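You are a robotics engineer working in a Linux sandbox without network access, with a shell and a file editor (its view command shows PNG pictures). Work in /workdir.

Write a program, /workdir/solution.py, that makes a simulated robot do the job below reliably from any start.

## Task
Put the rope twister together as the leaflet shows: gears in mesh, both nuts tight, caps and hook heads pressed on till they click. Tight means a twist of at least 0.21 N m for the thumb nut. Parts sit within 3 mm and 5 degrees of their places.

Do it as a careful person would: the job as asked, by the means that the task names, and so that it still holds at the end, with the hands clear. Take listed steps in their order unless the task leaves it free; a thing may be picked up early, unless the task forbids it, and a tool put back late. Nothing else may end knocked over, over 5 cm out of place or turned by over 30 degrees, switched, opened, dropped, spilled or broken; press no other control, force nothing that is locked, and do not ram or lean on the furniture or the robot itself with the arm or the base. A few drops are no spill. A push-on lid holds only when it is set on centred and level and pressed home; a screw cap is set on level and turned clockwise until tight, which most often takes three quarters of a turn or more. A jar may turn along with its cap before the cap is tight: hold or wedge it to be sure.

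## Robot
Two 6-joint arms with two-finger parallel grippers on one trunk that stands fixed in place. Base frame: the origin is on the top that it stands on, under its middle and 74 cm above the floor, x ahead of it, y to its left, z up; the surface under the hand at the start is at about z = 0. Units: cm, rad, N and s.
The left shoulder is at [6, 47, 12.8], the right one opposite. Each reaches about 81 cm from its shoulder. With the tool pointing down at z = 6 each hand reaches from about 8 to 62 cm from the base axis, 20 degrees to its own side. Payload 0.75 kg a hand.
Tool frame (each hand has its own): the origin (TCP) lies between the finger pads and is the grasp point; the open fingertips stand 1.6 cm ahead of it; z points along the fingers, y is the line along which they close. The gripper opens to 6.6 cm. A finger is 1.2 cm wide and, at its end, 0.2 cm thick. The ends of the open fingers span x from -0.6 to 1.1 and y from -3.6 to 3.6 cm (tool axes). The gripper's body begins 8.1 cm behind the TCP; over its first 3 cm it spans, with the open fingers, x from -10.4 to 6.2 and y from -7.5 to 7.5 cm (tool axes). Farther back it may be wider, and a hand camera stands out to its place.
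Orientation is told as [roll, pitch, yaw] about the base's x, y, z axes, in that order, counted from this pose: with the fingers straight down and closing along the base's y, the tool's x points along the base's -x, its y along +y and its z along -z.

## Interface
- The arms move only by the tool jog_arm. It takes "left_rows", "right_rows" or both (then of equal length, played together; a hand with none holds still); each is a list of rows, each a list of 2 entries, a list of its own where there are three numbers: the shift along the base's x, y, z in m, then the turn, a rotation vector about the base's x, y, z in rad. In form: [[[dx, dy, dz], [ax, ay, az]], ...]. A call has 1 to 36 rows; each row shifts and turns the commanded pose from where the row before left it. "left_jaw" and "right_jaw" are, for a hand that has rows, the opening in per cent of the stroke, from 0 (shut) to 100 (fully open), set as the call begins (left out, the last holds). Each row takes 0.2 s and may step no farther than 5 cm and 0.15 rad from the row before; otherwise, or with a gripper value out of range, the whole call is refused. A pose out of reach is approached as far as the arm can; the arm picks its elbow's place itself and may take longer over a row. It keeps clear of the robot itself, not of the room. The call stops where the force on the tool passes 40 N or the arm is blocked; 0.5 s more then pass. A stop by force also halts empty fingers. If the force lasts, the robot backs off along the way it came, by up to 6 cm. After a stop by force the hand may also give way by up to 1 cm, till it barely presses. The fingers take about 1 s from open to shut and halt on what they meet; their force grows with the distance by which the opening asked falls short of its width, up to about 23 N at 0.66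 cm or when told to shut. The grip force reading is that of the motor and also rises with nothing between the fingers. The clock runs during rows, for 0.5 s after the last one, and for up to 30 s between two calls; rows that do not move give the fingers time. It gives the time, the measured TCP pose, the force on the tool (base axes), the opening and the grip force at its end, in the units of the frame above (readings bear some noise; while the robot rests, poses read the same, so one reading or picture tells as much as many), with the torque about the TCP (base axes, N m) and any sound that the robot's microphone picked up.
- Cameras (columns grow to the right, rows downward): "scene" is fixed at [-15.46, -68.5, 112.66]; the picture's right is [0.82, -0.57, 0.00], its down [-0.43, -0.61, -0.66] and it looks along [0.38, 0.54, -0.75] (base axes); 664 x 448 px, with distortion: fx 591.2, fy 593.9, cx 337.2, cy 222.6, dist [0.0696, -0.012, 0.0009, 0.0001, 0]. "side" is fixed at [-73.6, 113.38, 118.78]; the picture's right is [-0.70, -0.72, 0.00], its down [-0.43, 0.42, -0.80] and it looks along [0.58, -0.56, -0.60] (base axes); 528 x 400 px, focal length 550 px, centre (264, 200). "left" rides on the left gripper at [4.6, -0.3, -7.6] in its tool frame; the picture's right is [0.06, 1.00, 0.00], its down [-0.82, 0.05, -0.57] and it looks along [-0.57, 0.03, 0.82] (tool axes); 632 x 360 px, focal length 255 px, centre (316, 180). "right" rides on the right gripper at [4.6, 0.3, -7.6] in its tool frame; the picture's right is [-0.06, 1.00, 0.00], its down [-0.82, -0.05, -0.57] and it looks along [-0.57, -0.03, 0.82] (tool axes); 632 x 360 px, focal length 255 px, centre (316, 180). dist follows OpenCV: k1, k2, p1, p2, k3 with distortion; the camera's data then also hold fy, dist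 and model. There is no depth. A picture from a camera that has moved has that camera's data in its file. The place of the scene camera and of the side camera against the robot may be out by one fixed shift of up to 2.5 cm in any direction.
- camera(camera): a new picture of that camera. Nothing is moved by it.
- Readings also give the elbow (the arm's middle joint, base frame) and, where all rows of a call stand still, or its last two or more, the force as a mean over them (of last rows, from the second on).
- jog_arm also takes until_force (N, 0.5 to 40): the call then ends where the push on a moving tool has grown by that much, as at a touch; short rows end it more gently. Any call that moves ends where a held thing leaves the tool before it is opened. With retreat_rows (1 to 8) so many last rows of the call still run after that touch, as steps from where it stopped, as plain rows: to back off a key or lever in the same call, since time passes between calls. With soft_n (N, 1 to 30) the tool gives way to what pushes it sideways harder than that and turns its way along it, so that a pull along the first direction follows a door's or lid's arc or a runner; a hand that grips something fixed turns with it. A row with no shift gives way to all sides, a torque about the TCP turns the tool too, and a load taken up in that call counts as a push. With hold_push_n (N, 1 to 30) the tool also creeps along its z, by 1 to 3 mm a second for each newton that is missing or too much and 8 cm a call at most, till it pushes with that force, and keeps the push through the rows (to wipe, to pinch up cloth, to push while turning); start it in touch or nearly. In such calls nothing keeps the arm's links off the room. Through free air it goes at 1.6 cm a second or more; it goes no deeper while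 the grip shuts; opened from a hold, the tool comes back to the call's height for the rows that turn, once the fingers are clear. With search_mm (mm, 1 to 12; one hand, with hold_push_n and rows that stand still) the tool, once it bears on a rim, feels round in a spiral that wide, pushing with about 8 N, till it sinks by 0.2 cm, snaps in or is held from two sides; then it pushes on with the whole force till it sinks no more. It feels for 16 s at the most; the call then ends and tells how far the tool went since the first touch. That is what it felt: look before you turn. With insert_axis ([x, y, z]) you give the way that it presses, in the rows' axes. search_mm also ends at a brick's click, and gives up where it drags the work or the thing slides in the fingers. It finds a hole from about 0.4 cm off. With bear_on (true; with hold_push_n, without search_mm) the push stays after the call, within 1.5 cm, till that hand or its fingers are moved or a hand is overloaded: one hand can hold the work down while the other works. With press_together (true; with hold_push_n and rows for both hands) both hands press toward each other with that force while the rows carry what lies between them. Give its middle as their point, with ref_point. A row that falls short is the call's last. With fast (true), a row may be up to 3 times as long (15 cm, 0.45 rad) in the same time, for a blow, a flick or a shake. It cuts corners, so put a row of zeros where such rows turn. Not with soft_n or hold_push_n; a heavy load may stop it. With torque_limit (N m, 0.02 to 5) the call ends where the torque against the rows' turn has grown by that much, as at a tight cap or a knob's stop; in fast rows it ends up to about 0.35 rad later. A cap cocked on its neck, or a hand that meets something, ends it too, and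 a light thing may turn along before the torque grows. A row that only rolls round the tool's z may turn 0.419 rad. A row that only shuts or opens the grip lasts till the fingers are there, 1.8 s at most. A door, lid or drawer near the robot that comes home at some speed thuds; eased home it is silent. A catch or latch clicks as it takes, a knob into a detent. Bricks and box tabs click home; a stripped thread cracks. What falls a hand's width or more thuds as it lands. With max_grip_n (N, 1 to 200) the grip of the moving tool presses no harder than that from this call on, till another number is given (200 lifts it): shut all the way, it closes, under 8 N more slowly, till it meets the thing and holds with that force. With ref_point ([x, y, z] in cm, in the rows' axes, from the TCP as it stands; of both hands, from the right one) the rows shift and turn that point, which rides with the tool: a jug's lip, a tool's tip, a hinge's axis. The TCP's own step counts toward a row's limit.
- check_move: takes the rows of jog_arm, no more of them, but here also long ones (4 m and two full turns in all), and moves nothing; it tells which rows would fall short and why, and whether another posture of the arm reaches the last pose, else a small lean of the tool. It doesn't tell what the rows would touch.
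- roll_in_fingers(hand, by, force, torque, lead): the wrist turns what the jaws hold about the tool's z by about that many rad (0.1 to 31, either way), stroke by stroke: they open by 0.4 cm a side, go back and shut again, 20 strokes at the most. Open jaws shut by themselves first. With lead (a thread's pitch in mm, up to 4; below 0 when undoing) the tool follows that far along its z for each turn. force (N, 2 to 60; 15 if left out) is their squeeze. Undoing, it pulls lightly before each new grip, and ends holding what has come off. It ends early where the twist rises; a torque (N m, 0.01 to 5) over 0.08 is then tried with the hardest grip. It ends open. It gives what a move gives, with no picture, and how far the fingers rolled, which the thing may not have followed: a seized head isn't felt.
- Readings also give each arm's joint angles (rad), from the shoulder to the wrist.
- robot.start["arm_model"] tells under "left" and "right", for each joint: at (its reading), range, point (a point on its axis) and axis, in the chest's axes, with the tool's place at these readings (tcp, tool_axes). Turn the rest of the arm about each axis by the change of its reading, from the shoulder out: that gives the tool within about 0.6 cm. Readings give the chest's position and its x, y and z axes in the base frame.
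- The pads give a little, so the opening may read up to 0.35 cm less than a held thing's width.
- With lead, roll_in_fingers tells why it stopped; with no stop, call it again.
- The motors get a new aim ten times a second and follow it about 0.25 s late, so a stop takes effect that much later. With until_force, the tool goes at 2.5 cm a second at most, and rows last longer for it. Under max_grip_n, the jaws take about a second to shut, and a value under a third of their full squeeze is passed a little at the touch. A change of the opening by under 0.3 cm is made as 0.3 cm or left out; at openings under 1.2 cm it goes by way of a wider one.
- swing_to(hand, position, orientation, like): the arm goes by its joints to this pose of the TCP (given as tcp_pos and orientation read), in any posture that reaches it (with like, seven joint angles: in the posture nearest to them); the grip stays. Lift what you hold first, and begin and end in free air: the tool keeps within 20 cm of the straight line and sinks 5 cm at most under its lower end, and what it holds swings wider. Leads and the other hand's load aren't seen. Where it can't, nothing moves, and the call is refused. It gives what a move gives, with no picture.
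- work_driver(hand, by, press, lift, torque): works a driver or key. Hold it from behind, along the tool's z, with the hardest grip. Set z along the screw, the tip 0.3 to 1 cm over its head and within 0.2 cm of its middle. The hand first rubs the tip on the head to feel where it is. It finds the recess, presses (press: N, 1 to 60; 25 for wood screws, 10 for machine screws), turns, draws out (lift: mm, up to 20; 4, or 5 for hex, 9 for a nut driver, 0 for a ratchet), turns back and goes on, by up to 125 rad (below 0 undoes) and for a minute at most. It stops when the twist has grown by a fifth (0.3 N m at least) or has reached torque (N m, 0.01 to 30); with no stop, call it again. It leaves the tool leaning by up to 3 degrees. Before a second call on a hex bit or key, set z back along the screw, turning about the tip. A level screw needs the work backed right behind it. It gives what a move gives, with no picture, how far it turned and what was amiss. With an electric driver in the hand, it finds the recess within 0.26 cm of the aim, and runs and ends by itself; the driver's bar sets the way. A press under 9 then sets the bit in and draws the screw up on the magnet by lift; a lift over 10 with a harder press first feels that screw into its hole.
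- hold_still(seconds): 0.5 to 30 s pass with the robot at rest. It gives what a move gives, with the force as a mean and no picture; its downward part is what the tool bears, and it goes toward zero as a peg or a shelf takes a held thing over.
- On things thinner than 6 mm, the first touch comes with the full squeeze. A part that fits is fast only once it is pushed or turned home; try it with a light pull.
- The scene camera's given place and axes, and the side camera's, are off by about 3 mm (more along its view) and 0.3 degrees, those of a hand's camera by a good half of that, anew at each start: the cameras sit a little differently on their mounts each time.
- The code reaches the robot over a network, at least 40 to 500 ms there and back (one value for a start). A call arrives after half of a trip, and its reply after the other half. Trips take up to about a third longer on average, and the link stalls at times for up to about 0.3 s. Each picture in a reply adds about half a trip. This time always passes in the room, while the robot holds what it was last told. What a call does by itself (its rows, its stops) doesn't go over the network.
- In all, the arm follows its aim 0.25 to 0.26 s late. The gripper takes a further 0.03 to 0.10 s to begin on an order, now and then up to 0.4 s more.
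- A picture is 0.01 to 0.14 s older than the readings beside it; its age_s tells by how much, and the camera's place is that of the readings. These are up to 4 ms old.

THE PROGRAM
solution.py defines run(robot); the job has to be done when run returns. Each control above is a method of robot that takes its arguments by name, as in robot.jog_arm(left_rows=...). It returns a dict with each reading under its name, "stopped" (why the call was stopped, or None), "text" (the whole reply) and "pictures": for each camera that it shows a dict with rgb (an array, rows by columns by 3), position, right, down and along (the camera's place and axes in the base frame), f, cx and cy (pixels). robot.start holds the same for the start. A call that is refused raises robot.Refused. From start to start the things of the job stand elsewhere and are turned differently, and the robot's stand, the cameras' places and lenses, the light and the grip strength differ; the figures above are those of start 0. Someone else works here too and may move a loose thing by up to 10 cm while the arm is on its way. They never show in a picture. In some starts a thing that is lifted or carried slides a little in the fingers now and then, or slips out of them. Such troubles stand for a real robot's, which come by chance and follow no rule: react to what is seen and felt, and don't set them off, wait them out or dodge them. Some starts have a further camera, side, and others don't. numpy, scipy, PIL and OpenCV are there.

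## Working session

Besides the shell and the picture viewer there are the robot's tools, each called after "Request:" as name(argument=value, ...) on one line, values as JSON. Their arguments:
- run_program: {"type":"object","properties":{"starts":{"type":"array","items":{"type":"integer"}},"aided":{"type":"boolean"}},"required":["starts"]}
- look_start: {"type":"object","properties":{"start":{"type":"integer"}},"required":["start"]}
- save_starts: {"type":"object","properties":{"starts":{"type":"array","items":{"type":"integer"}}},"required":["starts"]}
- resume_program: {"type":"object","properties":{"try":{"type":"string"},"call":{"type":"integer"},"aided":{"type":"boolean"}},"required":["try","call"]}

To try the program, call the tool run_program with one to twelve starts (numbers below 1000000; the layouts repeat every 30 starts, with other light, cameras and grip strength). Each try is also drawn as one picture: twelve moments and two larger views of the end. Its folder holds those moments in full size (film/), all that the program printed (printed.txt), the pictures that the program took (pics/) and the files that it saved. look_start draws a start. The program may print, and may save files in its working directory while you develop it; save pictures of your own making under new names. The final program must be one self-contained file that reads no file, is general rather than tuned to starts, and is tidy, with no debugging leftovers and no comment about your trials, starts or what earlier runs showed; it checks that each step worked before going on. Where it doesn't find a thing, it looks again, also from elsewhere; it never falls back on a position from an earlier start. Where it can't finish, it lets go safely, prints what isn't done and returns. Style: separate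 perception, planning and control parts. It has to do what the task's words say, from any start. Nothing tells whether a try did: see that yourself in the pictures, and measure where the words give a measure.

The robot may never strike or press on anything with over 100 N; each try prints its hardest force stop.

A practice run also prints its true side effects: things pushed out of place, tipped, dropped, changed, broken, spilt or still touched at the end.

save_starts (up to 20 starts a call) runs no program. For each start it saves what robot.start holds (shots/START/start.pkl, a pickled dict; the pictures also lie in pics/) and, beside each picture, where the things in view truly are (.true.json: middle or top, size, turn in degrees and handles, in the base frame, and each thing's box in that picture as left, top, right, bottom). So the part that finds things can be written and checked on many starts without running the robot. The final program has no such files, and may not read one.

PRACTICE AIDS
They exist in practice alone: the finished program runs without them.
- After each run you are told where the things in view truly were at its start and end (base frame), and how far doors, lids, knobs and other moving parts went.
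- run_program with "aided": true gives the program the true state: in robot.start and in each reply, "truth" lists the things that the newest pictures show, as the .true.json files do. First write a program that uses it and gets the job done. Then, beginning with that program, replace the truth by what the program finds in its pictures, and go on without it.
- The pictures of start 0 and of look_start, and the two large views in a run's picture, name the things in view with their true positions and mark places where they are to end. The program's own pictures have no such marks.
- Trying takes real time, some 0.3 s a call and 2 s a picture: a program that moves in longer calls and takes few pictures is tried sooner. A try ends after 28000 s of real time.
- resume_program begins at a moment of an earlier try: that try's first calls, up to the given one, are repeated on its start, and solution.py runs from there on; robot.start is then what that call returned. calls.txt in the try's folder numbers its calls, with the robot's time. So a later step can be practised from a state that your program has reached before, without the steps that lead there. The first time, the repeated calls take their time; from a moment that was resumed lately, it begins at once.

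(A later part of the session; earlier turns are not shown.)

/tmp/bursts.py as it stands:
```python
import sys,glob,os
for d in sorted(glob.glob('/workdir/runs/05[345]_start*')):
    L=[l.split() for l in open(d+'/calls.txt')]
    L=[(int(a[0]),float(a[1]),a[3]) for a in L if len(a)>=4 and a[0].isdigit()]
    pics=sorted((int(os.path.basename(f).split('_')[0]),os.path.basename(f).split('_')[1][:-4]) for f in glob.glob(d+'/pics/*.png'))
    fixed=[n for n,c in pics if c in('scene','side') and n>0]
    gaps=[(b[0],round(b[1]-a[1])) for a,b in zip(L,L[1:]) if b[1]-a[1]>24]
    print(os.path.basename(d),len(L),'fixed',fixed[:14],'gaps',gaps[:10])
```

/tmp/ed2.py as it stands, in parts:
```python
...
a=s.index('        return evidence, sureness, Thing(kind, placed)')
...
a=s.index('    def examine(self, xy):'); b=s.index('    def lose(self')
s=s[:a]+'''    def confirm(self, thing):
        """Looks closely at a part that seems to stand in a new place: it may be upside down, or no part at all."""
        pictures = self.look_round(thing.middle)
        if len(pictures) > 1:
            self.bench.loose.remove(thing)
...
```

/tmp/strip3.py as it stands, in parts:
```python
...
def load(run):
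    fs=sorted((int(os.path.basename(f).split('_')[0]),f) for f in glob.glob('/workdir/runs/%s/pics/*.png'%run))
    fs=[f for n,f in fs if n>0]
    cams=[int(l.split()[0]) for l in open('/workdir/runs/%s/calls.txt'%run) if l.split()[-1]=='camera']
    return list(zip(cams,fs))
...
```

Request:
run_program(starts=[356,360,361,362,363,364,365,366,367,368,371,386])

```text
start 356: the program ran to its end; ended at 2005 s after 1005 calls; force stops 0; side effects: none; picture: runs/056_start356/film.png
truly, at the start (base frame, cm): centre gear middle [10.7, 22.3, 1.7], turned -116.0 degrees; crank gear middle [22.6, -7.0, 3.2], turned 96.0 degrees; horseshoe plate middle [47.4, 44.6, 0.5], turned -91.0 degrees; small gear middle [24.7, 12.5, 2.0], turned -158.0 degrees; small gear middle [48.1, -12.9, 2.0], turned -144.0 degrees; small gear middle [17.0, 6.8, 2.0], turned 5.0 degrees; plate spacer middle [16.5, 36.8, 0.7], turned -33.0 degrees; plate spacer middle [35.8, 28.0, 0.7], turned -123.0 degrees; hook head middle [26.0, 31.9, 2.1], turned 15.0 degrees; hook head middle [45.6, 5.4, 2.1], turned -51.0 degrees; hook head middle [33.9, 38.8, 2.1], turned -158.0 degrees; thumb nut middle [30.5, -20.0, 0.9], turned 169.0 degrees; axle cap middle [39.1, -4.7, 0.8], turned 156.0 degrees; thumb nut middle [38.3, -14.5, 0.9], turned -26.0 degrees; axle cap middle [34.1, 1.2, 0.8], turned -3.0 degrees; dowel blank middle [47.0, -52.7, 2.8], turned -90.0 degrees
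truly, at the end (base frame, cm): centre gear middle [34.5, 14.7, 3.5], turned -117.0 degrees; crank gear middle [34.5, 7.6, 5.0], turned -90.0 degrees; horseshoe plate middle [34.4, 15.7, 3.6], turned -90.0 degrees; small gear middle [34.5, 20.0, 3.8], turned 168.0 degrees; small gear middle [30.0, 12.1, 3.8], turned -155.0 degrees; small gear middle [39.0, 12.2, 3.8], turned 12.0 degrees; plate spacer middle [29.9, 17.4, 2.4], turned -19.0 degrees; plate spacer middle [39.0, 17.4, 2.4], turned 118.0 degrees; hook head middle [34.5, 20.0, 6.6], turned -147.0 degrees; hook head middle [30.0, 12.1, 6.6], turned 33.0 degrees; hook head middle [39.0, 12.2, 6.6], turned -75.0 degrees; thumb nut middle [39.0, 17.3, 5.0], turned -70.0 degrees; axle cap middle [34.5, 14.7, 6.1], turned -173.0 degrees; thumb nut middle [30.0, 17.4, 5.0], turned 162.0 degrees; axle cap middle [34.5, 7.9, 6.1], turned -80.0 degrees; guide bridge middle [31.5, -30.8, 1.1], turned -90.0 degrees

start 360: the program ran to its end; ended at 1589 s after 840 calls; force stops 0; side effects: none; picture: runs/056_start360/film.png
truly, at the start (base frame, cm): centre gear middle [43.3, 28.7, 1.7], turned -22.0 degrees; crank gear middle [15.3, -5.4, 3.2], turned 108.0 degrees; horseshoe plate middle [41.5, 44.6, 0.5], turned 70.0 degrees; small gear middle [14.5, 14.4, 2.0], turned -165.0 degrees; small gear middle [50.2, -22.9, 2.0], turned 91.0 degrees; small gear middle [47.1, -14.8, 2.0], turned -169.0 degrees; plate spacer middle [14.9, 22.3, 0.7], turned 126.0 degrees; plate spacer middle [22.6, 12.3, 0.7], turned -148.0 degrees; hook head middle [27.5, 36.1, 2.1], turned 37.0 degrees; hook head middle [28.6, -4.0, 2.1], turned 110.0 degrees; hook head middle [25.3, 30.3, 2.1],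 turned -17.0 degrees; thumb nut middle [21.5, 6.9, 0.9], turned -101.0 degrees; axle cap middle [16.9, -16.6, 0.8], turned 61.0 degrees; thumb nut middle [39.8, -10.7, 0.9], turned 122.0 degrees; axle cap middle [42.1, -18.8, 0.8], turned -101.0 degrees; guide bridge middle [31.5, -30.8, 1.1], turned -90.0 degrees
truly, at the end (base frame, cm): centre gear middle [34.5, 14.7, 3.5], turned -10.0 degrees; crank gear middle [34.6, 7.6, 5.0], turned -78.0 degrees; horseshoe plate middle [34.5, 15.7, 3.6], turned -90.0 degrees; small gear middle [39.0, 12.1, 3.8], turned -142.0 degrees; small gear middle [30.0, 12.2, 3.8], turned 141.0 degrees; small gear middle [34.5, 19.9, 3.8], turned -115.0 degrees; plate spacer middle [39.0, 17.3, 2.4], turned 51.0 degrees; plate spacer middle [30.0, 17.3, 2.4], turned -118.0 degrees; hook head middle [39.0, 12.1, 6.6], turned 67.0 degrees; hook head middle [29.9, 12.1, 6.6], turned -101.0 degrees; hook head middle [34.5, 19.9, 6.6], turned 22.0 degrees; thumb nut middle [39.0, 17.4, 5.0], turned 64.0 degrees; axle cap middle [34.5, 14.7, 6.1], turned 77.0 degrees; thumb nut middle [30.0, 17.4, 5.0], turned -168.0 degrees; axle cap middle [34.5, 7.9, 6.1], turned 63.0 degrees; guide bridge middle [31.5, -30.8, 1.1], turned -90.0 degrees

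start 361: the program ran to its end; ended at 1423 s after 718 calls; force stops 0; side effects: none; picture: runs/056_start361/film.png
truly, at the start (base frame, cm): centre gear middle [9.1, 31.9, 1.7], turned 10.0 degrees; crank gear middle [19.0, 0.1, 3.2], turned -120.0 degrees; horseshoe plate middle [42.1, 45.4, 0.5], turned -106.0 degrees; small gear middle [43.9, 0.2, 2.0], turned 75.0 degrees; small gear middle [31.5, -12.1, 2.0], turned -67.0 degrees; small gear middle [33.8, 3.3, 2.0], turned -42.0 degrees; plate spacer middle [22.2, 21.2, 0.7], turned -10.0 degrees; plate spacer middle [18.9, 34.9, 0.7], turned 23.0 degrees; hook head middle [48.4, 9.5, 2.1], turned -65.0 degrees; hook head middle [46.6, 30.5, 2.1], turned 14.0 degrees; hook head middle [14.8, 20.0, 2.1], turned 106.0 degrees; thumb nut middle [17.1, 13.3, 0.9], turned -42.0 degrees; axle cap middle [22.1, 15.3, 0.8], turned 1.0 degrees; thumb nut middle [29.3, -4.6, 0.9], turned -51.0 degrees; axle cap middle [45.5, 25.4, 0.8], turned 40.0 degrees; dowel blank middle [47.0, -47.7, 2.8], turned -90.0 degrees
truly, at the end (base frame, cm): centre gear middle [34.5, 19.7, 3.5], turned 78.0 degrees; crank gear middle [34.6, 12.6, 5.0], turned -85.0 degrees; horseshoe plate middle [34.4, 20.6, 3.6], turned -90.0 degrees; small gear middle [30.0, 17.1, 3.8], turned 74.0 degrees; small gear middle [34.5, 24.9, 3.8], turned -32.0 degrees; small gear middle [39.0, 17.2, 3.8], turned -21.0 degrees; plate spacer middle [29.9, 22.4, 2.4], turned 20.0 degrees; hook head middle [30.0, 17.1, 6.6], turned 45.0 degrees; hook head middle [34.4, 24.9, 6.6], turned 122.0 degrees; hook head middle [39.0, 17.2, 6.6], turned 28.0 degrees; thumb nut middle [39.0, 22.3, 5.0], turned 106.0 degrees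; axle cap middle [34.5, 19.7, 6.1], turned -30.0 degrees; thumb nut middle [30.0, 22.3, 5.0], turned 96.0 degrees; axle cap middle [34.5, 12.9, 6.1], turned -109.0 degrees; guide bridge middle [31.5, -25.8, 1.1], turned -90.0 degrees; grooved backer middle [44.5, -26.0, 1.5], turned -90.0 degrees

start 362: the program ran to its end; ended at 1405 s after 764 calls; force stops 0; side effects: none; picture: runs/056_start362/film.png
truly, at the start (base frame, cm): centre gear middle [33.9, 30.4, 1.7], turned -162.0 degrees; crank gear middle [25.2, -8.1, 3.2], turned 63.0 degrees; horseshoe plate middle [22.3, 44.8, 0.5], turned 170.0 degrees; small gear middle [39.6, -19.6, 2.0], turned 120.0 degrees; small gear middle [26.2, -17.9, 2.0], turned 79.0 degrees; small gear middle [18.7, 18.4, 2.0], turned -93.0 degrees; plate spacer middle [46.6, 15.4, 0.7], turned 2.0 degrees; plate spacer middle [22.8, 32.6, 0.7], turned -170.0 degrees; hook head middle [47.7, 33.8, 2.1], turned -161.0 degrees; hook head middle [44.8, -5.5, 2.1], turned -146.0 degrees; hook head middle [23.7, 23.2, 2.1], turned 96.0 degrees; thumb nut middle [15.8, 0.7, 0.9], turned 97.0 degrees; axle cap middle [24.7, -0.3, 0.8], turned 138.0 degrees; thumb nut middle [46.8, -15.2, 0.9], turned 23.0 degrees; axle cap middle [34.7, -6.1, 0.8], turned -8.0 degrees; guide bridge middle [31.5, -30.8, 1.1], turned -90.0 degrees
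truly, at the end (base frame, cm): centre gear middle [34.5, 14.8, 3.5], turned -130.0 degrees; crank gear middle [34.6, 7.6, 5.0], turned -78.0 degrees; horseshoe plate middle [34.5, 15.7, 3.6], turned -90.0 degrees; small gear middle [30.0, 12.1, 3.8], turned -175.0 degrees; small gear middle [34.5, 20.0, 3.8], turned 115.0 degrees; small gear middle [39.0, 12.1, 3.8], turned -103.0 degrees; plate spacer middle [30.0, 17.4, 2.4], turned 32.0 degrees; plate spacer middle [39.0, 17.4, 2.4], turned 87.0 degrees; hook head middle [34.5, 20.0, 6.6], turned 166.0 degrees; hook head middle [30.0, 12.2, 6.6], turned 144.0 degrees; hook head middle [39.0, 12.1, 6.6], turned 43.0 degrees; thumb nut middle [39.0, 17.3, 5.0], turned -111.0 degrees; axle cap middle [34.5, 14.7, 6.1], turned 168.0 degrees; thumb nut middle [30.0, 17.3, 5.0], turned 157.0 degrees; axle cap middle [34.5, 8.0, 6.1], turned -22.0 degrees; guide bridge middle [31.5, -30.8, 1.1], turned -90.0 degrees

start 363: the program ran to its end; ended at 1483 s after 826 calls; force stops 0; side effects: none; picture: runs/056_start363/film.png
truly, at the start (base frame, cm): centre gear middle [2.2, 32.9, 1.7], turned -110.0 degrees; crank gear middle [17.6, -1.3, 3.2], turned -166.0 degrees; horseshoe plate middle [29.8, 49.8, 0.5], turned -142.0 degrees; small gear middle [14.5, 10.5, 2.0], turned 75.0 degrees; small gear middle [39.5, 2.0, 2.0], turned 94.0 degrees; small gear middle [27.6, -10.9, 2.0], turned -167.0 degrees; plate spacer middle [33.1, 31.4, 0.7], turned 29.0 degrees; plate spacer middle [13.3, 33.9, 0.7], turned 126.0 degrees; hook head middle [20.2, 12.0, 2.1], turned -43.0 degrees; hook head middle [20.5, 32.5, 2.1], turned -165.0 degrees; hook head middle [38.7, -10.4, 2.1], turned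 96.0 degrees; thumb nut middle [14.8, 17.9, 0.9], turned -124.0 degrees; axle cap middle [26.5, 32.9, 0.8], turned 153.0 degrees; thumb nut middle [17.8, -17.0, 0.9], turned -44.0 degrees; axle cap middle [51.9, -9.2, 0.8], turned -38.0 degrees; dowel blank middle [42.0, -47.7, 2.8], turned -90.0 degrees
truly, at the end (base frame, cm): centre gear middle [29.5, 19.7, 3.5], turned -30.0 degrees; crank gear middle [29.5, 12.6, 5.0], turned -78.0 degrees; horseshoe plate middle [29.5, 20.7, 3.6], turned -90.0 degrees; small gear middle [34.0, 17.1, 3.8], turned 89.0 degrees; small gear middle [29.5, 24.9, 3.8], turned -118.0 degrees; small gear middle [25.0, 17.1, 3.8], turned -174.0 degrees; plate spacer middle [25.0, 22.4, 2.4], turned 59.0 degrees; plate spacer middle [34.0, 22.3, 2.4], turned 36.0 degrees; hook head middle [25.0, 17.1, 6.6], turned 44.0 degrees; hook head middle [34.0, 17.2, 6.6], turned -25.0 degrees; hook head middle [29.5, 24.9, 6.6], turned 133.0 degrees; thumb nut middle [34.0, 22.3, 5.0], turned 17.0 degrees; axle cap middle [29.5, 19.8, 6.1], turned 107.0 degrees; thumb nut middle [25.0, 22.4, 5.0], turned 25.0 degrees; axle cap middle [29.5, 12.9, 6.1], turned 22.0 degrees; guide bridge middle [26.5, -25.8, 1.1], turned -90.0 degrees

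start 364: the program ran to its end; ended at 1306 s after 777 calls; force stops 0; side effects: none; picture: runs/056_start364/film.png
truly, at the start (base frame, cm): centre gear middle [21.7, 34.4, 1.7], turned 113.0 degrees; crank gear middle [19.7, 18.6, 3.2], turned 27.0 degrees; horseshoe plate middle [38.2, 34.5, 0.5], turned 79.0 degrees; small gear middle [30.1, -21.2, 2.0], turned 66.0 degrees; small gear middle [54.5, -21.0, 2.0], turned -41.0 degrees; small gear middle [38.8, -5.1, 2.0], turned 105.0 degrees; plate spacer middle [22.4, 10.8, 0.7], turned 74.0 degrees; plate spacer middle [46.5, 21.4, 0.7], turned 109.0 degrees; hook head middle [34.3, 46.9, 2.1], turned 124.0 degrees; hook head middle [25.5, 44.3, 2.1], turned 122.0 degrees; hook head middle [46.9, -6.3, 2.1], turned 17.0 degrees; thumb nut middle [29.1, -8.1, 0.9], turned -53.0 degrees; axle cap middle [47.3, 2.1, 0.8], turned 30.0 degrees; thumb nut middle [20.8, 2.3, 0.9], turned 124.0 degrees; axle cap middle [25.6, -3.5, 0.8], turned 97.0 degrees; dowel blank middle [47.0, -52.7, 2.8], turned -90.0 degrees
truly, at the end (base frame, cm): centre gear middle [34.5, 14.7, 3.5], turned 72.0 degrees; crank gear middle [34.6, 7.6, 5.0], turned -79.0 degrees; horseshoe plate middle [34.5, 15.7, 3.6], turned -91.0 degrees; small gear middle [39.0, 12.1, 3.8], turned 124.0 degrees; small gear middle [30.0, 12.2, 3.8], turned 43.0 degrees; small gear middle [34.5, 20.0, 3.8], turned 159.0 degrees; hook head middle [39.0, 12.1, 6.6], turned -1.0 degrees; hook head middle [34.5, 20.0, 6.6], turned 122.0 degrees; hook head middle [30.0, 12.2, 6.6], turned 21.0 degrees; thumb nut middle [30.0, 17.3, 5.0], turned 16.0 degrees; axle cap middle [34.5, 8.0, 6.1], turned 134.0 degrees; thumb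 nut middle [39.0, 17.3, 5.0], turned -77.0 degrees; axle cap middle [34.5, 14.7, 6.1], turned 81.0 degrees; guide bridge middle [31.5, -30.8, 1.1], turned -90.0 degrees; grooved backer middle [44.5, -31.0, 1.5], turned -90.0 degrees; dowel blank middle [47.0, -52.7, 2.8], turned -90.0 degrees

start 365: the program ran to its end; ended at 1424 s after 782 calls; force stops 0; side effects: none; picture: runs/056_start365/film.png
truly, at the start (base frame, cm): centre gear middle [23.3, 31.3, 1.7], turned 105.0 degrees; crank gear middle [18.8, -11.7, 3.2], turned 154.0 degrees; horseshoe plate middle [43.5, 33.7, 0.5], turned -90.0 degrees; small gear middle [51.2, -19.8, 2.0], turned -13.0 degrees; small gear middle [16.1, 2.3, 2.0], turned -95.0 degrees; small gear middle [39.4, -14.4, 2.0], turned -130.0 degrees; plate spacer middle [27.5, 43.8, 0.7], turned -35.0 degrees; plate spacer middle [15.5, 27.9, 0.7], turned -78.0 degrees; hook head middle [32.9, 41.9, 2.1], turned 6.0 degrees; hook head middle [47.7, 7.9, 2.1], turned -106.0 degrees; hook head middle [45.1, 22.0, 2.1], turned -26.0 degrees; thumb nut middle [20.4, 17.3, 0.9], turned 175.0 degrees; axle cap middle [28.5, 39.6, 0.8], turned 98.0 degrees; thumb nut middle [38.1, -4.1, 0.9], turned -118.0 degrees; axle cap middle [10.7, 0.8, 0.8], turned 164.0 degrees; dowel blank middle [47.0, -52.7, 2.8], turned -90.0 degrees
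truly, at the end (base frame, cm): centre gear middle [34.5, 14.8, 3.5], turned 144.0 degrees; crank gear middle [34.6, 7.6, 5.0], turned -72.0 degrees; horseshoe plate middle [34.4, 15.7, 3.6], turned -90.0 degrees; small gear middle [30.0, 12.1, 3.8], turned -22.0 degrees; small gear middle [39.0, 12.1, 3.8], turned -84.0 degrees; small gear middle [34.5, 19.9, 3.8], turned -52.0 degrees; plate spacer middle [30.0, 17.3, 2.4], turned -35.0 degrees; plate spacer middle [38.9, 17.3, 2.4], turned 19.0 degrees; hook head middle [39.0, 12.1, 6.6], turned -69.0 degrees; hook head middle [30.0, 12.2, 6.6], turned 100.0 degrees; hook head middle [34.5, 19.9, 6.6], turned 111.0 degrees; thumb nut middle [39.0, 17.3, 5.0], turned -48.0 degrees; axle cap middle [34.5, 14.8, 6.1], turned 68.0 degrees; thumb nut middle [30.0, 17.3, 5.0], turned 59.0 degrees; axle cap middle [34.5, 7.9, 6.1], turned 133.0 degrees; guide bridge middle [31.5, -30.8, 1.1], turned -90.0 degrees

start 366: the program ran to its end; ended at 1783 s after 827 calls; force stops 0; side effects: none; picture: runs/056_start366/film.png
truly, at the start (base frame, cm): centre gear middle [21.3, 37.4, 1.7], turned 155.0 degrees; crank gear middle [15.8, 17.3, 3.2], turned 69.0 degrees; horseshoe plate middle [41.2, 35.0, 0.5], turned -92.0 degrees; small gear middle [38.0, -22.1, 2.0], turned -51.0 degrees; small gear middle [25.9, -4.9, 2.0], turned -10.0 degrees; small gear middle [18.4, 6.3, 2.0], turned -1.0 degrees; plate spacer middle [30.6, 45.7, 0.7], turned 150.0 degrees; plate spacer middle [27.2, 25.3, 0.7], turned -145.0 degrees; hook head middle [46.2, 4.6, 2.1], turned -159.0 degrees; hook head middle [29.1, 36.0, 2.1], turned -177.0 degrees; hook head middle [26.1, 0.4, 2.1], turned -111.0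 degrees; thumb nut middle [21.3, 0.5, 0.9], turned -94.0 degrees; axle cap middle [33.3, -0.1, 0.8], turned -164.0 degrees; thumb nut middle [36.7, -6.5, 0.9], turned -137.0 degrees; axle cap middle [41.7, -6.5, 0.8], turned 180.0 degrees; dowel blank middle [47.0, -52.7, 2.8], turned -90.0 degrees
truly, at the end (base frame, cm): centre gear middle [34.5, 14.8, 3.5], turned 140.0 degrees; crank gear middle [34.4, 7.6, 5.0], turned -113.0 degrees; horseshoe plate middle [34.4, 15.7, 3.6], turned -90.0 degrees; small gear middle [30.0, 12.2, 3.8], turned 25.0 degrees; small gear middle [34.5, 19.9, 3.8], turned -132.0 degrees; small gear middle [39.0, 12.1, 3.8], turned 10.0 degrees; plate spacer middle [39.0, 17.3, 2.4], turned 15.0 degrees; hook head middle [29.9, 12.2, 6.6], turned -147.0 degrees; hook head middle [39.0, 12.1, 6.6], turned -45.0 degrees; hook head middle [34.4, 20.0, 6.6], turned 57.0 degrees; thumb nut middle [39.0, 17.4, 5.0], turned 34.0 degrees; axle cap middle [34.5, 14.7, 6.1], turned -120.0 degrees; thumb nut middle [30.0, 17.4, 5.0], turned 15.0 degrees; axle cap middle [34.5, 8.0, 6.1], turned -164.0 degrees; guide bridge middle [31.5, -30.8, 1.1], turned -90.0 degrees; grooved backer middle [44.5, -31.0, 1.5], turned -90.0 degrees

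start 367: the program ran to its end; ended at 1651 s after 914 calls; force stops 0; side effects: none; picture: runs/056_start367/film.png
truly, at the start (base frame, cm): centre gear middle [15.3, 32.8, 1.7], turned 100.0 degrees; crank gear middle [25.1, -4.9, 3.2], turned 139.0 degrees; horseshoe plate middle [40.9, 35.2, 0.5], turned -83.0 degrees; small gear middle [22.6, 18.1, 2.0], turned -51.0 degrees; small gear middle [42.5, -18.4, 2.0], turned -105.0 degrees; small gear middle [57.4, -16.9, 2.0], turned 102.0 degrees; plate spacer middle [17.2, 10.3, 0.7], turned 116.0 degrees; plate spacer middle [11.5, 11.5, 0.7], turned -41.0 degrees; hook head middle [45.4, 23.4, 2.1], turned -80.0 degrees; hook head middle [24.5, 38.4, 2.1], turned 155.0 degrees; hook head middle [41.6, -2.2, 2.1], turned -18.0 degrees; thumb nut middle [31.4, -14.6, 0.9], turned -34.0 degrees; axle cap middle [52.1, -14.5, 0.8], turned -86.0 degrees; thumb nut middle [41.8, -11.9, 0.9], turned -82.0 degrees; axle cap middle [37.5, -7.1, 0.8], turned 124.0 degrees; dowel blank middle [47.0, -52.7, 2.8], turned -90.0 degrees
truly, at the end (base frame, cm): centre gear middle [34.5, 14.8, 3.5], turned 111.0 degrees; crank gear middle [34.4, 7.6, 5.0], turned -101.0 degrees; horseshoe plate middle [34.4, 15.7, 3.6], turned -90.0 degrees; small gear middle [39.0, 12.1, 3.8], turned -58.0 degrees; small gear middle [34.5, 19.9, 3.8], turned -28.0 degrees; small gear middle [30.0, 12.2, 3.8], turned -175.0 degrees; plate spacer middle [30.0, 17.3, 2.4], turned 160.0 degrees; plate spacer middle [39.0, 17.3, 2.4], turned -116.0 degrees; hook head middle [34.5, 20.0, 6.6], turned 23.0 degrees; hook head middle [39.0, 12.2, 6.6], turned -179.0 degrees; hook head middle [30.0, 12.2, 6.6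], turned 12.0 degrees; thumb nut middle [39.0, 17.4, 5.0], turned 75.0 degrees; axle cap middle [34.5, 7.9, 6.1], turned -41.0 degrees; thumb nut middle [30.0, 17.4, 5.0], turned 90.0 degrees; axle cap middle [34.5, 14.7, 6.1], turned 165.0 degrees; guide bridge middle [31.5, -30.8, 1.1], turned -90.0 degrees

start 368: the program ran to its end; ended at 1789 s after 858 calls; force stops 0; side effects: none; picture: runs/056_start368/film.png
truly, at the start (base frame, cm): centre gear middle [22.5, 27.2, 1.7], turned -126.0 degrees; crank gear middle [23.9, -2.2, 3.2], turned 138.0 degrees; horseshoe plate middle [44.5, 40.3, 0.5], turned 133.0 degrees; small gear middle [29.2, -11.9, 2.0], turned 68.0 degrees; small gear middle [42.3, -14.1, 2.0], turned 41.0 degrees; small gear middle [32.9, -20.9, 2.0], turned 111.0 degrees; plate spacer middle [8.0, 33.5, 0.7], turned -172.0 degrees; plate spacer middle [22.8, 16.6, 0.7], turned -171.0 degrees; hook head middle [30.9, 33.6, 2.1], turned -178.0 degrees; hook head middle [32.0, 26.7, 2.1], turned -148.0 degrees; hook head middle [42.1, -2.1, 2.1], turned -3.0 degrees; thumb nut middle [37.9, -4.4, 0.9], turned -9.0 degrees; axle cap middle [35.9, -14.6, 0.8], turned 167.0 degrees; thumb nut middle [18.2, 13.6, 0.9], turned -164.0 degrees; axle cap middle [13.2, -2.4, 0.8], turned 118.0 degrees; dowel blank middle [47.0, -52.7, 2.8], turned -90.0 degrees
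truly, at the end (base frame, cm): centre gear middle [34.5, 14.8, 3.5], turned -171.0 degrees; crank gear middle [34.4, 7.6, 5.0], turned -100.0 degrees; horseshoe plate middle [34.5, 15.7, 3.6], turned -91.0 degrees; small gear middle [39.0, 12.1, 3.8], turned 80.0 degrees; small gear middle [34.5, 19.9, 3.8], turned 119.0 degrees; small gear middle [30.0, 12.1, 3.8], turned 142.0 degrees; plate spacer middle [30.0, 17.3, 2.4], turned -129.0 degrees; plate spacer middle [39.0, 17.3, 2.4], turned 84.0 degrees; hook head middle [39.0, 12.1, 6.6], turned 133.0 degrees; hook head middle [34.5, 20.0, 6.6], turned -25.0 degrees; hook head middle [29.9, 12.1, 6.6], turned 100.0 degrees; thumb nut middle [30.0, 17.4, 5.0], turned 92.0 degrees; axle cap middle [34.5, 8.0, 6.1], turned -58.0 degrees; thumb nut middle [39.0, 17.4, 5.0], turned -12.0 degrees; axle cap middle [34.5, 14.8, 6.1], turned 178.0 degrees; guide bridge middle [31.5, -30.8, 1.1], turned -90.0 degrees

start 371: the program ran to its end; ended at 1797 s after 843 calls; force stops 0; side effects: none; picture: runs/056_start371/film.png
truly, at the start (base frame, cm): centre gear middle [25.3, 39.6, 1.7], turned -53.0 degrees; crank gear middle [44.4, 28.5, 3.2], turned 67.0 degrees; horseshoe plate middle [49.6, 46.8, 0.5], turned 107.0 degrees; small gear middle [32.1, -20.9, 2.0], turned 96.0 degrees; small gear middle [21.0, -10.4, 2.0], turned -178.0 degrees; small gear middle [46.2, -12.3, 2.0], turned -111.0 degrees; plate spacer middle [8.4, 34.7, 0.7], turned 69.0 degrees; plate spacer middle [47.6, 14.0, 0.7], turned 173.0 degrees; hook head middle [17.1, 16.5, 2.1], turned -1.0 degrees; hook head middle [15.0, 9.7, 2.1], turned -168.0 degrees; hook head middle [16.3, -0.8, 2.1], turned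 -24.0 degrees; thumb nut middle [21.0, 5.4, 0.9], turned -56.0 degrees; axle cap middle [46.9, -17.3, 0.8], turned -87.0 degrees; thumb nut middle [48.2, -5.2, 0.9], turned 151.0 degrees; axle cap middle [58.1, -14.1, 0.8], turned -113.0 degrees; guide bridge middle [31.5, -30.7, 1.1], turned -90.0 degrees
truly, at the end (base frame, cm): centre gear middle [34.5, 14.8, 3.5], turned -103.0 degrees; crank gear middle [34.4, 7.6, 5.0], turned -107.0 degrees; horseshoe plate middle [34.5, 15.7, 3.6], turned -90.0 degrees; small gear middle [34.5, 20.0, 3.8], turned 135.0 degrees; small gear middle [39.0, 12.2, 3.8], turned -153.0 degrees; small gear middle [30.0, 12.1, 3.8], turned -93.0 degrees; plate spacer middle [29.9, 17.4, 2.4], turned 98.0 degrees; plate spacer middle [39.0, 17.3, 2.4], turned -8.0 degrees; hook head middle [30.0, 12.1, 6.6], turned -57.0 degrees; hook head middle [39.0, 12.2, 6.6], turned -171.0 degrees; hook head middle [34.5, 20.0, 6.6], turned 10.0 degrees; thumb nut middle [39.0, 17.4, 5.0], turned 90.0 degrees; axle cap middle [34.5, 14.8, 6.1], turned -87.0 degrees; thumb nut middle [30.0, 17.4, 5.0], turned -9.0 degrees; axle cap middle [34.5, 8.0, 6.1], turned -175.0 degrees; guide bridge middle [31.5, -30.7, 1.1], turned -90.0 degrees

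start 386: the program ran to its end; ended at 1423 s after 811 calls; force stops 0; side effects: none; picture: runs/056_start386/film.png
truly, at the start (base frame, cm): centre gear middle [10.7, 22.3, 1.7], turned -116.0 degrees; crank gear middle [22.6, -7.0, 3.2], turned 96.0 degrees; horseshoe plate middle [47.3, 44.6, 0.5], turned -91.0 degrees; small gear middle [24.6, 12.5, 2.0], turned -157.0 degrees; small gear middle [48.1, -12.9, 2.0], turned -144.0 degrees; small gear middle [17.0, 6.8, 2.0], turned 5.0 degrees; plate spacer middle [16.5, 36.9, 0.7], turned -33.0 degrees; plate spacer middle [35.7, 28.0, 0.7], turned -123.0 degrees; hook head middle [26.0, 31.9, 2.1], turned 15.0 degrees; hook head middle [45.6, 5.4, 2.1], turned -51.0 degrees; hook head middle [33.8, 38.8, 2.1], turned -158.0 degrees; thumb nut middle [30.5, -20.0, 0.9], turned 169.0 degrees; axle cap middle [39.1, -4.7, 0.8], turned 156.0 degrees; thumb nut middle [38.3, -14.5, 0.9], turned -26.0 degrees; axle cap middle [34.1, 1.3, 0.8], turned -3.0 degrees; rope twister leaflet middle [59.1, 13.0, 13.3], turned -90.0 degrees
truly, at the end (base frame, cm): centre gear middle [34.5, 14.8, 3.5], turned -87.0 degrees; crank gear middle [34.6, 7.6, 5.0], turned -79.0 degrees; horseshoe plate middle [34.4, 15.7, 3.6], turned -90.0 degrees; small gear middle [34.5, 19.9, 3.8], turned 155.0 degrees; small gear middle [30.0, 12.1, 3.8], turned -136.0 degrees; small gear middle [39.0, 12.2, 3.8], turned 36.0 degrees; plate spacer middle [29.9, 17.4, 2.4], turned -19.0 degrees; plate spacer middle [39.0, 17.4, 2.4], turned 117.0 degrees; hook head middle [34.5, 19.9, 6.6], turned -35.0 degrees; hook head middle [30.0, 12.2, 6.6], turned 44.0 degrees; hook head middle [38.9, 12.2, 6.6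], turned -148.0 degrees; thumb nut middle [39.0, 17.4, 5.0], turned -16.0 degrees; axle cap middle [34.5, 14.8, 6.1], turned -174.0 degrees; thumb nut middle [30.0, 17.4, 5.0], turned 129.0 degrees; axle cap middle [34.5, 8.0, 6.1], turned -49.0 degrees; guide bridge middle [31.5, -30.7, 1.1], turned -90.0 degrees
```

```bash
cd /workdir; cmp solution.py candidate_056.py.txt && cp solution.py fallback_056.py.txt
python3 tools/leafmove.py 056; for d in runs/056_start*; do echo -n "$(wc -c < $d/printed.txt) "; done; echo
cat > /tmp/mesh56.py <<'E'
import numpy as np
R={356:((34.5,14.7,-117),(34.5,7.6,-90),[(34.5,20,168),(30,12.1,-155),(39,12.2,12)]),
360:((34.5,14.7,-10),(34.6,7.6,-78),[(39,12.1,-142),(30,12.2,141),(34.5,19.9,-115)]),
361:((34.5,19.7,78),(34.6,12.6,-85),[(30,17.1,74),(34.5,24.9,-32),(39,17.2,-21)]),
362:((34.5,14.8,-130),(34.6,7.6,-78),[(30,12.1,-175),(34.5,20,115),(39,12.1,-103)]),
363:((29.5,19.7,-30),(29.5,12.6,-78),[(34,17.1,89),(29.5,24.9,-118),(25,17.1,-174)]),
364:((34.5,14.7,72),(34.6,7.6,-79),[(39,12.1,124),(30,12.2,43),(34.5,20,159)]),
365:((34.5,14.8,144),(34.6,7.6,-72),[(30,12.1,-22),(39,12.1,-84),(34.5,19.9,-52)]),
366:((34.5,14.8,140),(34.4,7.6,-113),[(30,12.2,25),(34.5,19.9,-132),(39,12.1,10)]),
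367:((34.5,14.8,111),(34.4,7.6,-101),[(39,12.1,-58),(34.5,19.9,-28),(30,12.2,-175)]),
368:((34.5,14.8,-171),(34.4,7.6,-100),[(39,12.1,80),(34.5,19.9,119),(30,12.1,142)]),
371:((34.5,14.8,-103),(34.4,7.6,-107),[(34.5,20,135),(39,12.2,-153),(30,12.1,-93)]),
386:((34.5,14.8,-87),(34.6,7.6,-79),[(34.5,19.9,155),(30,12.1,-136),(39,12.2,36)])}
for s,(c,k,sm) in R.items():
    out=[]
    for (x,y,t),n in [(k,16)]+[(g,8) for g in sm]:
        p=np.degrees(np.arctan2(y-c[1],x-c[0])); p=round((p+90)/60)*60-90
        out.append(round((18*(p-c[2])+n*(p+180-t))%360))
    print(s,out,end='; ')
E
python3 /tmp/mesh56.py; echo; sed -i 's/05\[345\]/056/' /tmp/bursts.py; python3 /tmp/bursts.py
python3 - <<'E'
import glob,cv2,numpy as np,os
ims=[]
for d in sorted(glob.glob('/workdir/runs/056_start*')):
    im=cv2.imread(sorted(glob.glob(d+'/film/*.png'))[-1]); im=cv2.resize(im,(440,297),interpolation=cv2.INTER_AREA)
    cv2.putText(im,d[-3:],(5,18),0,.6,(0,0,255),2); ims.append(im)
cv2.imwrite('/tmp/a.png',np.vstack([np.hstack(ims[i:i+4]) for i in range(0,12,4)]))
E
```

```text
056_start356  leaflet 0.0cm(217)  next -  things -
056_start360  leaflet 0.0cm(267)  next 0.1cm(24)  things 1.6cm(4)
056_start361  leaflet 0.0cm(258)  next -  things -
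056_start362  leaflet 0.0cm(220)  next 0.0cm(13)  things 0.1cm(13)
056_start363  leaflet 0.0cm(245)  next -  things 0.1cm(7)
056_start364  leaflet 0.0cm(287)  next -  things 0.1cm(10)
056_start365  leaflet 0.0cm(176)  next 0.0cm(121)  things 0.1cm(8)
056_start366  leaflet 0.0cm(254)  next 0.1cm(41)  things 0.0cm(5)
056_start367  leaflet 0.0cm(194)  next 0.0cm(56)  things -
056_start368  leaflet 0.0cm(373)  next -  things -
056_start371  leaflet 0.0cm(122)  next 0.0cm(39)  things 0.0cm(13)
056_start386  leaflet 0.0cm(62)  next -  things 0.0cm(27)
0 0 0 0 0 0 0 0 0 0 0 0 
356 [126, 222, 166, 150]; 360 [168, 176, 192, 200]; 361 [136, 224, 112, 144]; 362 [168, 200, 160, 224]; 363 [168, 128, 224, 192]; 364 [148, 172, 220, 132]; 365 [180, 164, 180, 164]; 366 [188, 220, 156, 220]; 367 [158, 206, 206, 182]; 368 [178, 218, 146, 202]; 371 [146, 234, 138, 138]; 386 [130, 146, 194, 138]; 
056_start356 1005 fixed [] gaps []
056_start360 840 fixed [] gaps []
056_start361 718 fixed [] gaps []
056_start362 764 fixed [] gaps []
056_start363 826 fixed [] gaps []
056_start364 777 fixed [] gaps []
056_start365 782 fixed [] gaps []
056_start366 827 fixed [] gaps [(295, 36), (339, 34)]
056_start367 914 fixed [] gaps []
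056_start368 858 fixed [] gaps []
056_start371 843 fixed [] gaps []
056_start386 811 fixed [] gaps []
```

View /tmp/a.png

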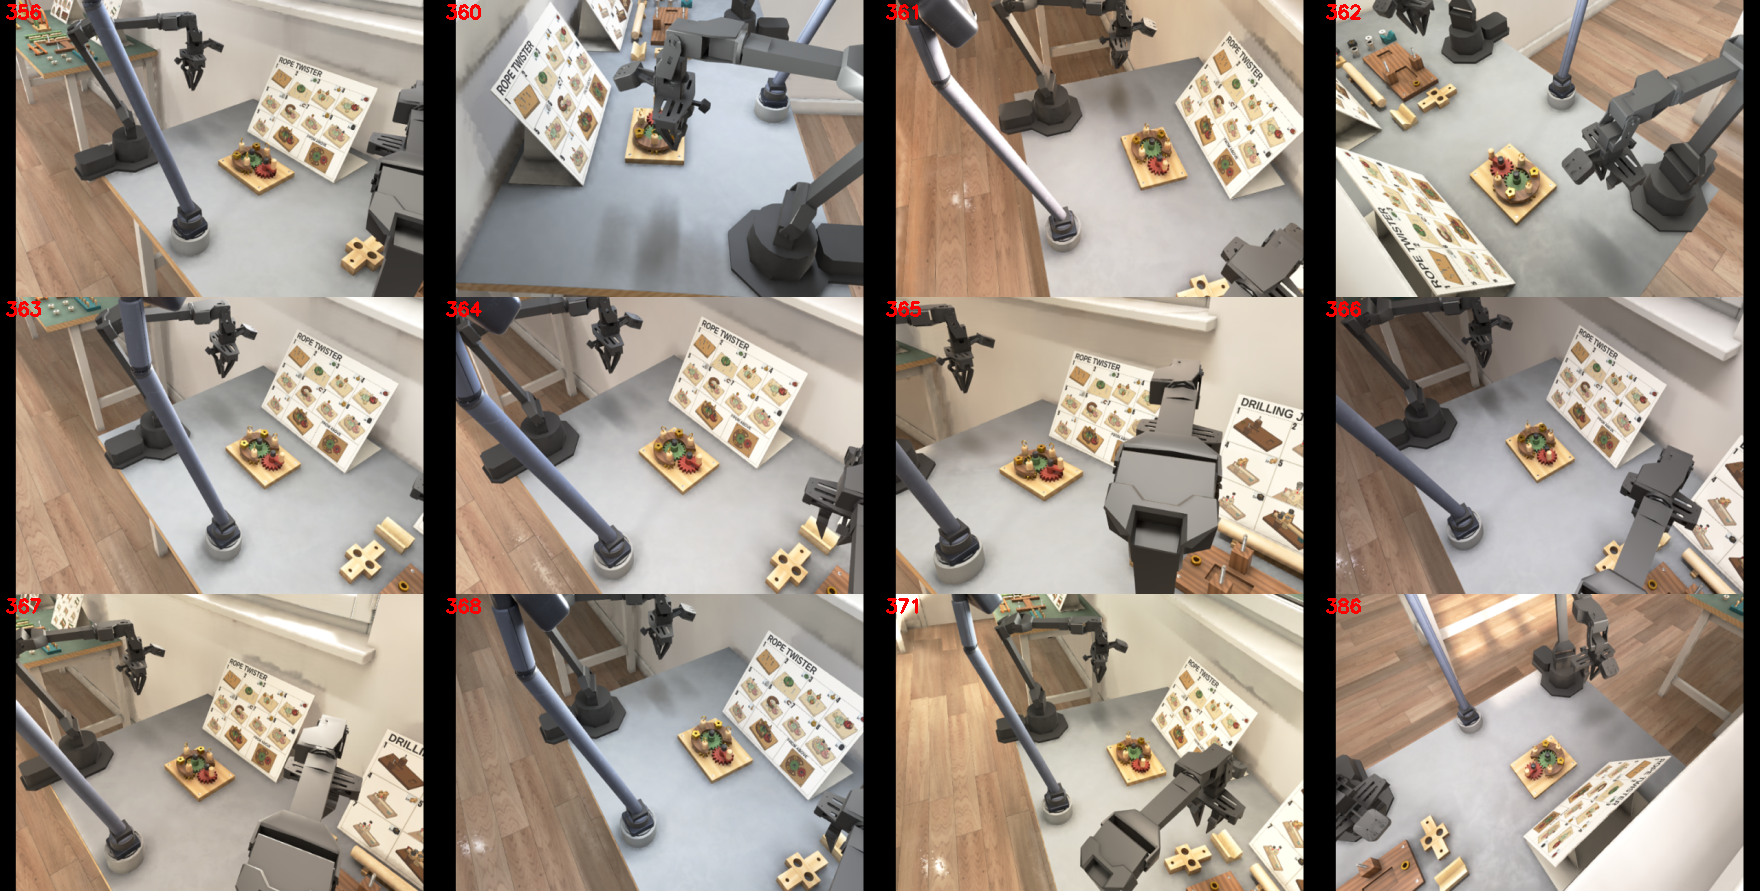

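```bash
cd /workdir && cat > /tmp/surv.py <<'E'
import sys,glob,os,json,numpy as np
for d in sorted(glob.glob('/workdir/runs/056_start*')):
    fs=sorted((int(os.path.basename(f).split('_')[0]),f) for f in glob.glob(d+'/pics/*.json') if 'true' not in f)
    fs=[f for n,f in fs if n>0]
    cams=[int(l.split()[0]) for l in open(d+'/calls.txt') if l.split()[-1]=='camera']
    P=[(c,f.split('_')[-1][0],json.load(open(f))['position']) for c,f in zip(cams,fs)]
    high=[c for c,h,p in P if p[2]>20 and c>90]
    groups=[]
    for c in high:
        if groups and c-groups[-1][-1]<12: groups[-1].append(c)
        else: groups.append([c])
    far=[(c,np.round(p).tolist()) for c,h,p in P if h=='l' and p[0]>49 and p[2]<16]
    print(d[-3:],[(g[0],g[-1],len(g)) for g in groups if len(g)>=4],far[:1],far[-1:])
E
python3 /tmp/surv.py
```

```text
356 [(627, 833, 78)] [(960, [50.0, 6.0, 9.0])] [(968, [50.0, 7.0, 14.0])]
360 [(443, 507, 26)] [] []
361 [] [(573, [49.0, 27.0, 11.0])] [(689, [52.0, 9.0, 14.0])]
362 [] [] []
363 [(549, 611, 27)] [] []
364 [] [(299, [50.0, 24.0, 11.0])] [(625, [50.0, 18.0, 14.0])]
365 [] [(686, [50.0, 24.0, 13.0])] [(744, [51.0, 11.0, 14.0])]
366 [(286, 348, 26)] [] []
367 [(613, 675, 26)] [] []
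368 [(161, 225, 27)] [] []
371 [] [(279, [51.0, 17.0, 11.0])] [(288, [51.0, 16.0, 14.0])]
386 [] [(763, [50.0, 6.0, 9.0])] [(772, [50.0, 7.0, 14.0])]
```

```bash
cd /workdir && cat > /tmp/strip4.py <<'E'
import sys,glob,cv2,numpy as np,os
def load(run):
    fs=sorted((int(os.path.basename(f).split('_')[0]),f) for f in glob.glob('/workdir/runs/%s/pics/*.png'%run))
    fs=[f for n,f in fs if n>0]
    cams=[int(l.split()[0]) for l in open('/workdir/runs/%s/calls.txt'%run) if l.split()[-1]=='camera']
    return list(zip(cams,fs))
rows=[]
for a in sys.argv[2:]:
    run,hi=a.split(':'); fs=[x for x in load(run) if x[0]<int(hi)][-6:]; ims=[]
    for k,f in fs:
        im=cv2.resize(cv2.imread(f)[:300,100:532],None,fx=.55,fy=.55,interpolation=cv2.INTER_AREA)
        cv2.putText(im,'%s c%d %s'%(run[-3:],k,f.split('_')[-1][0]),(5,15),0,.5,(0,0,255),1); ims.append(im)
    rows.append(np.hstack(ims))
cv2.imwrite(sys.argv[1],np.vstack(rows))
E
python3 /tmp/strip4.py /tmp/a.png 056_start356:627 056_start360:443 056_start363:549 056_start366:286 056_start367:613 056_start368:161; python3 /tmp/strip2.py /tmp/b.png 056_start356:627:700 056_start356:700:770 056_start356:770:860
```

```text
(no output)
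```

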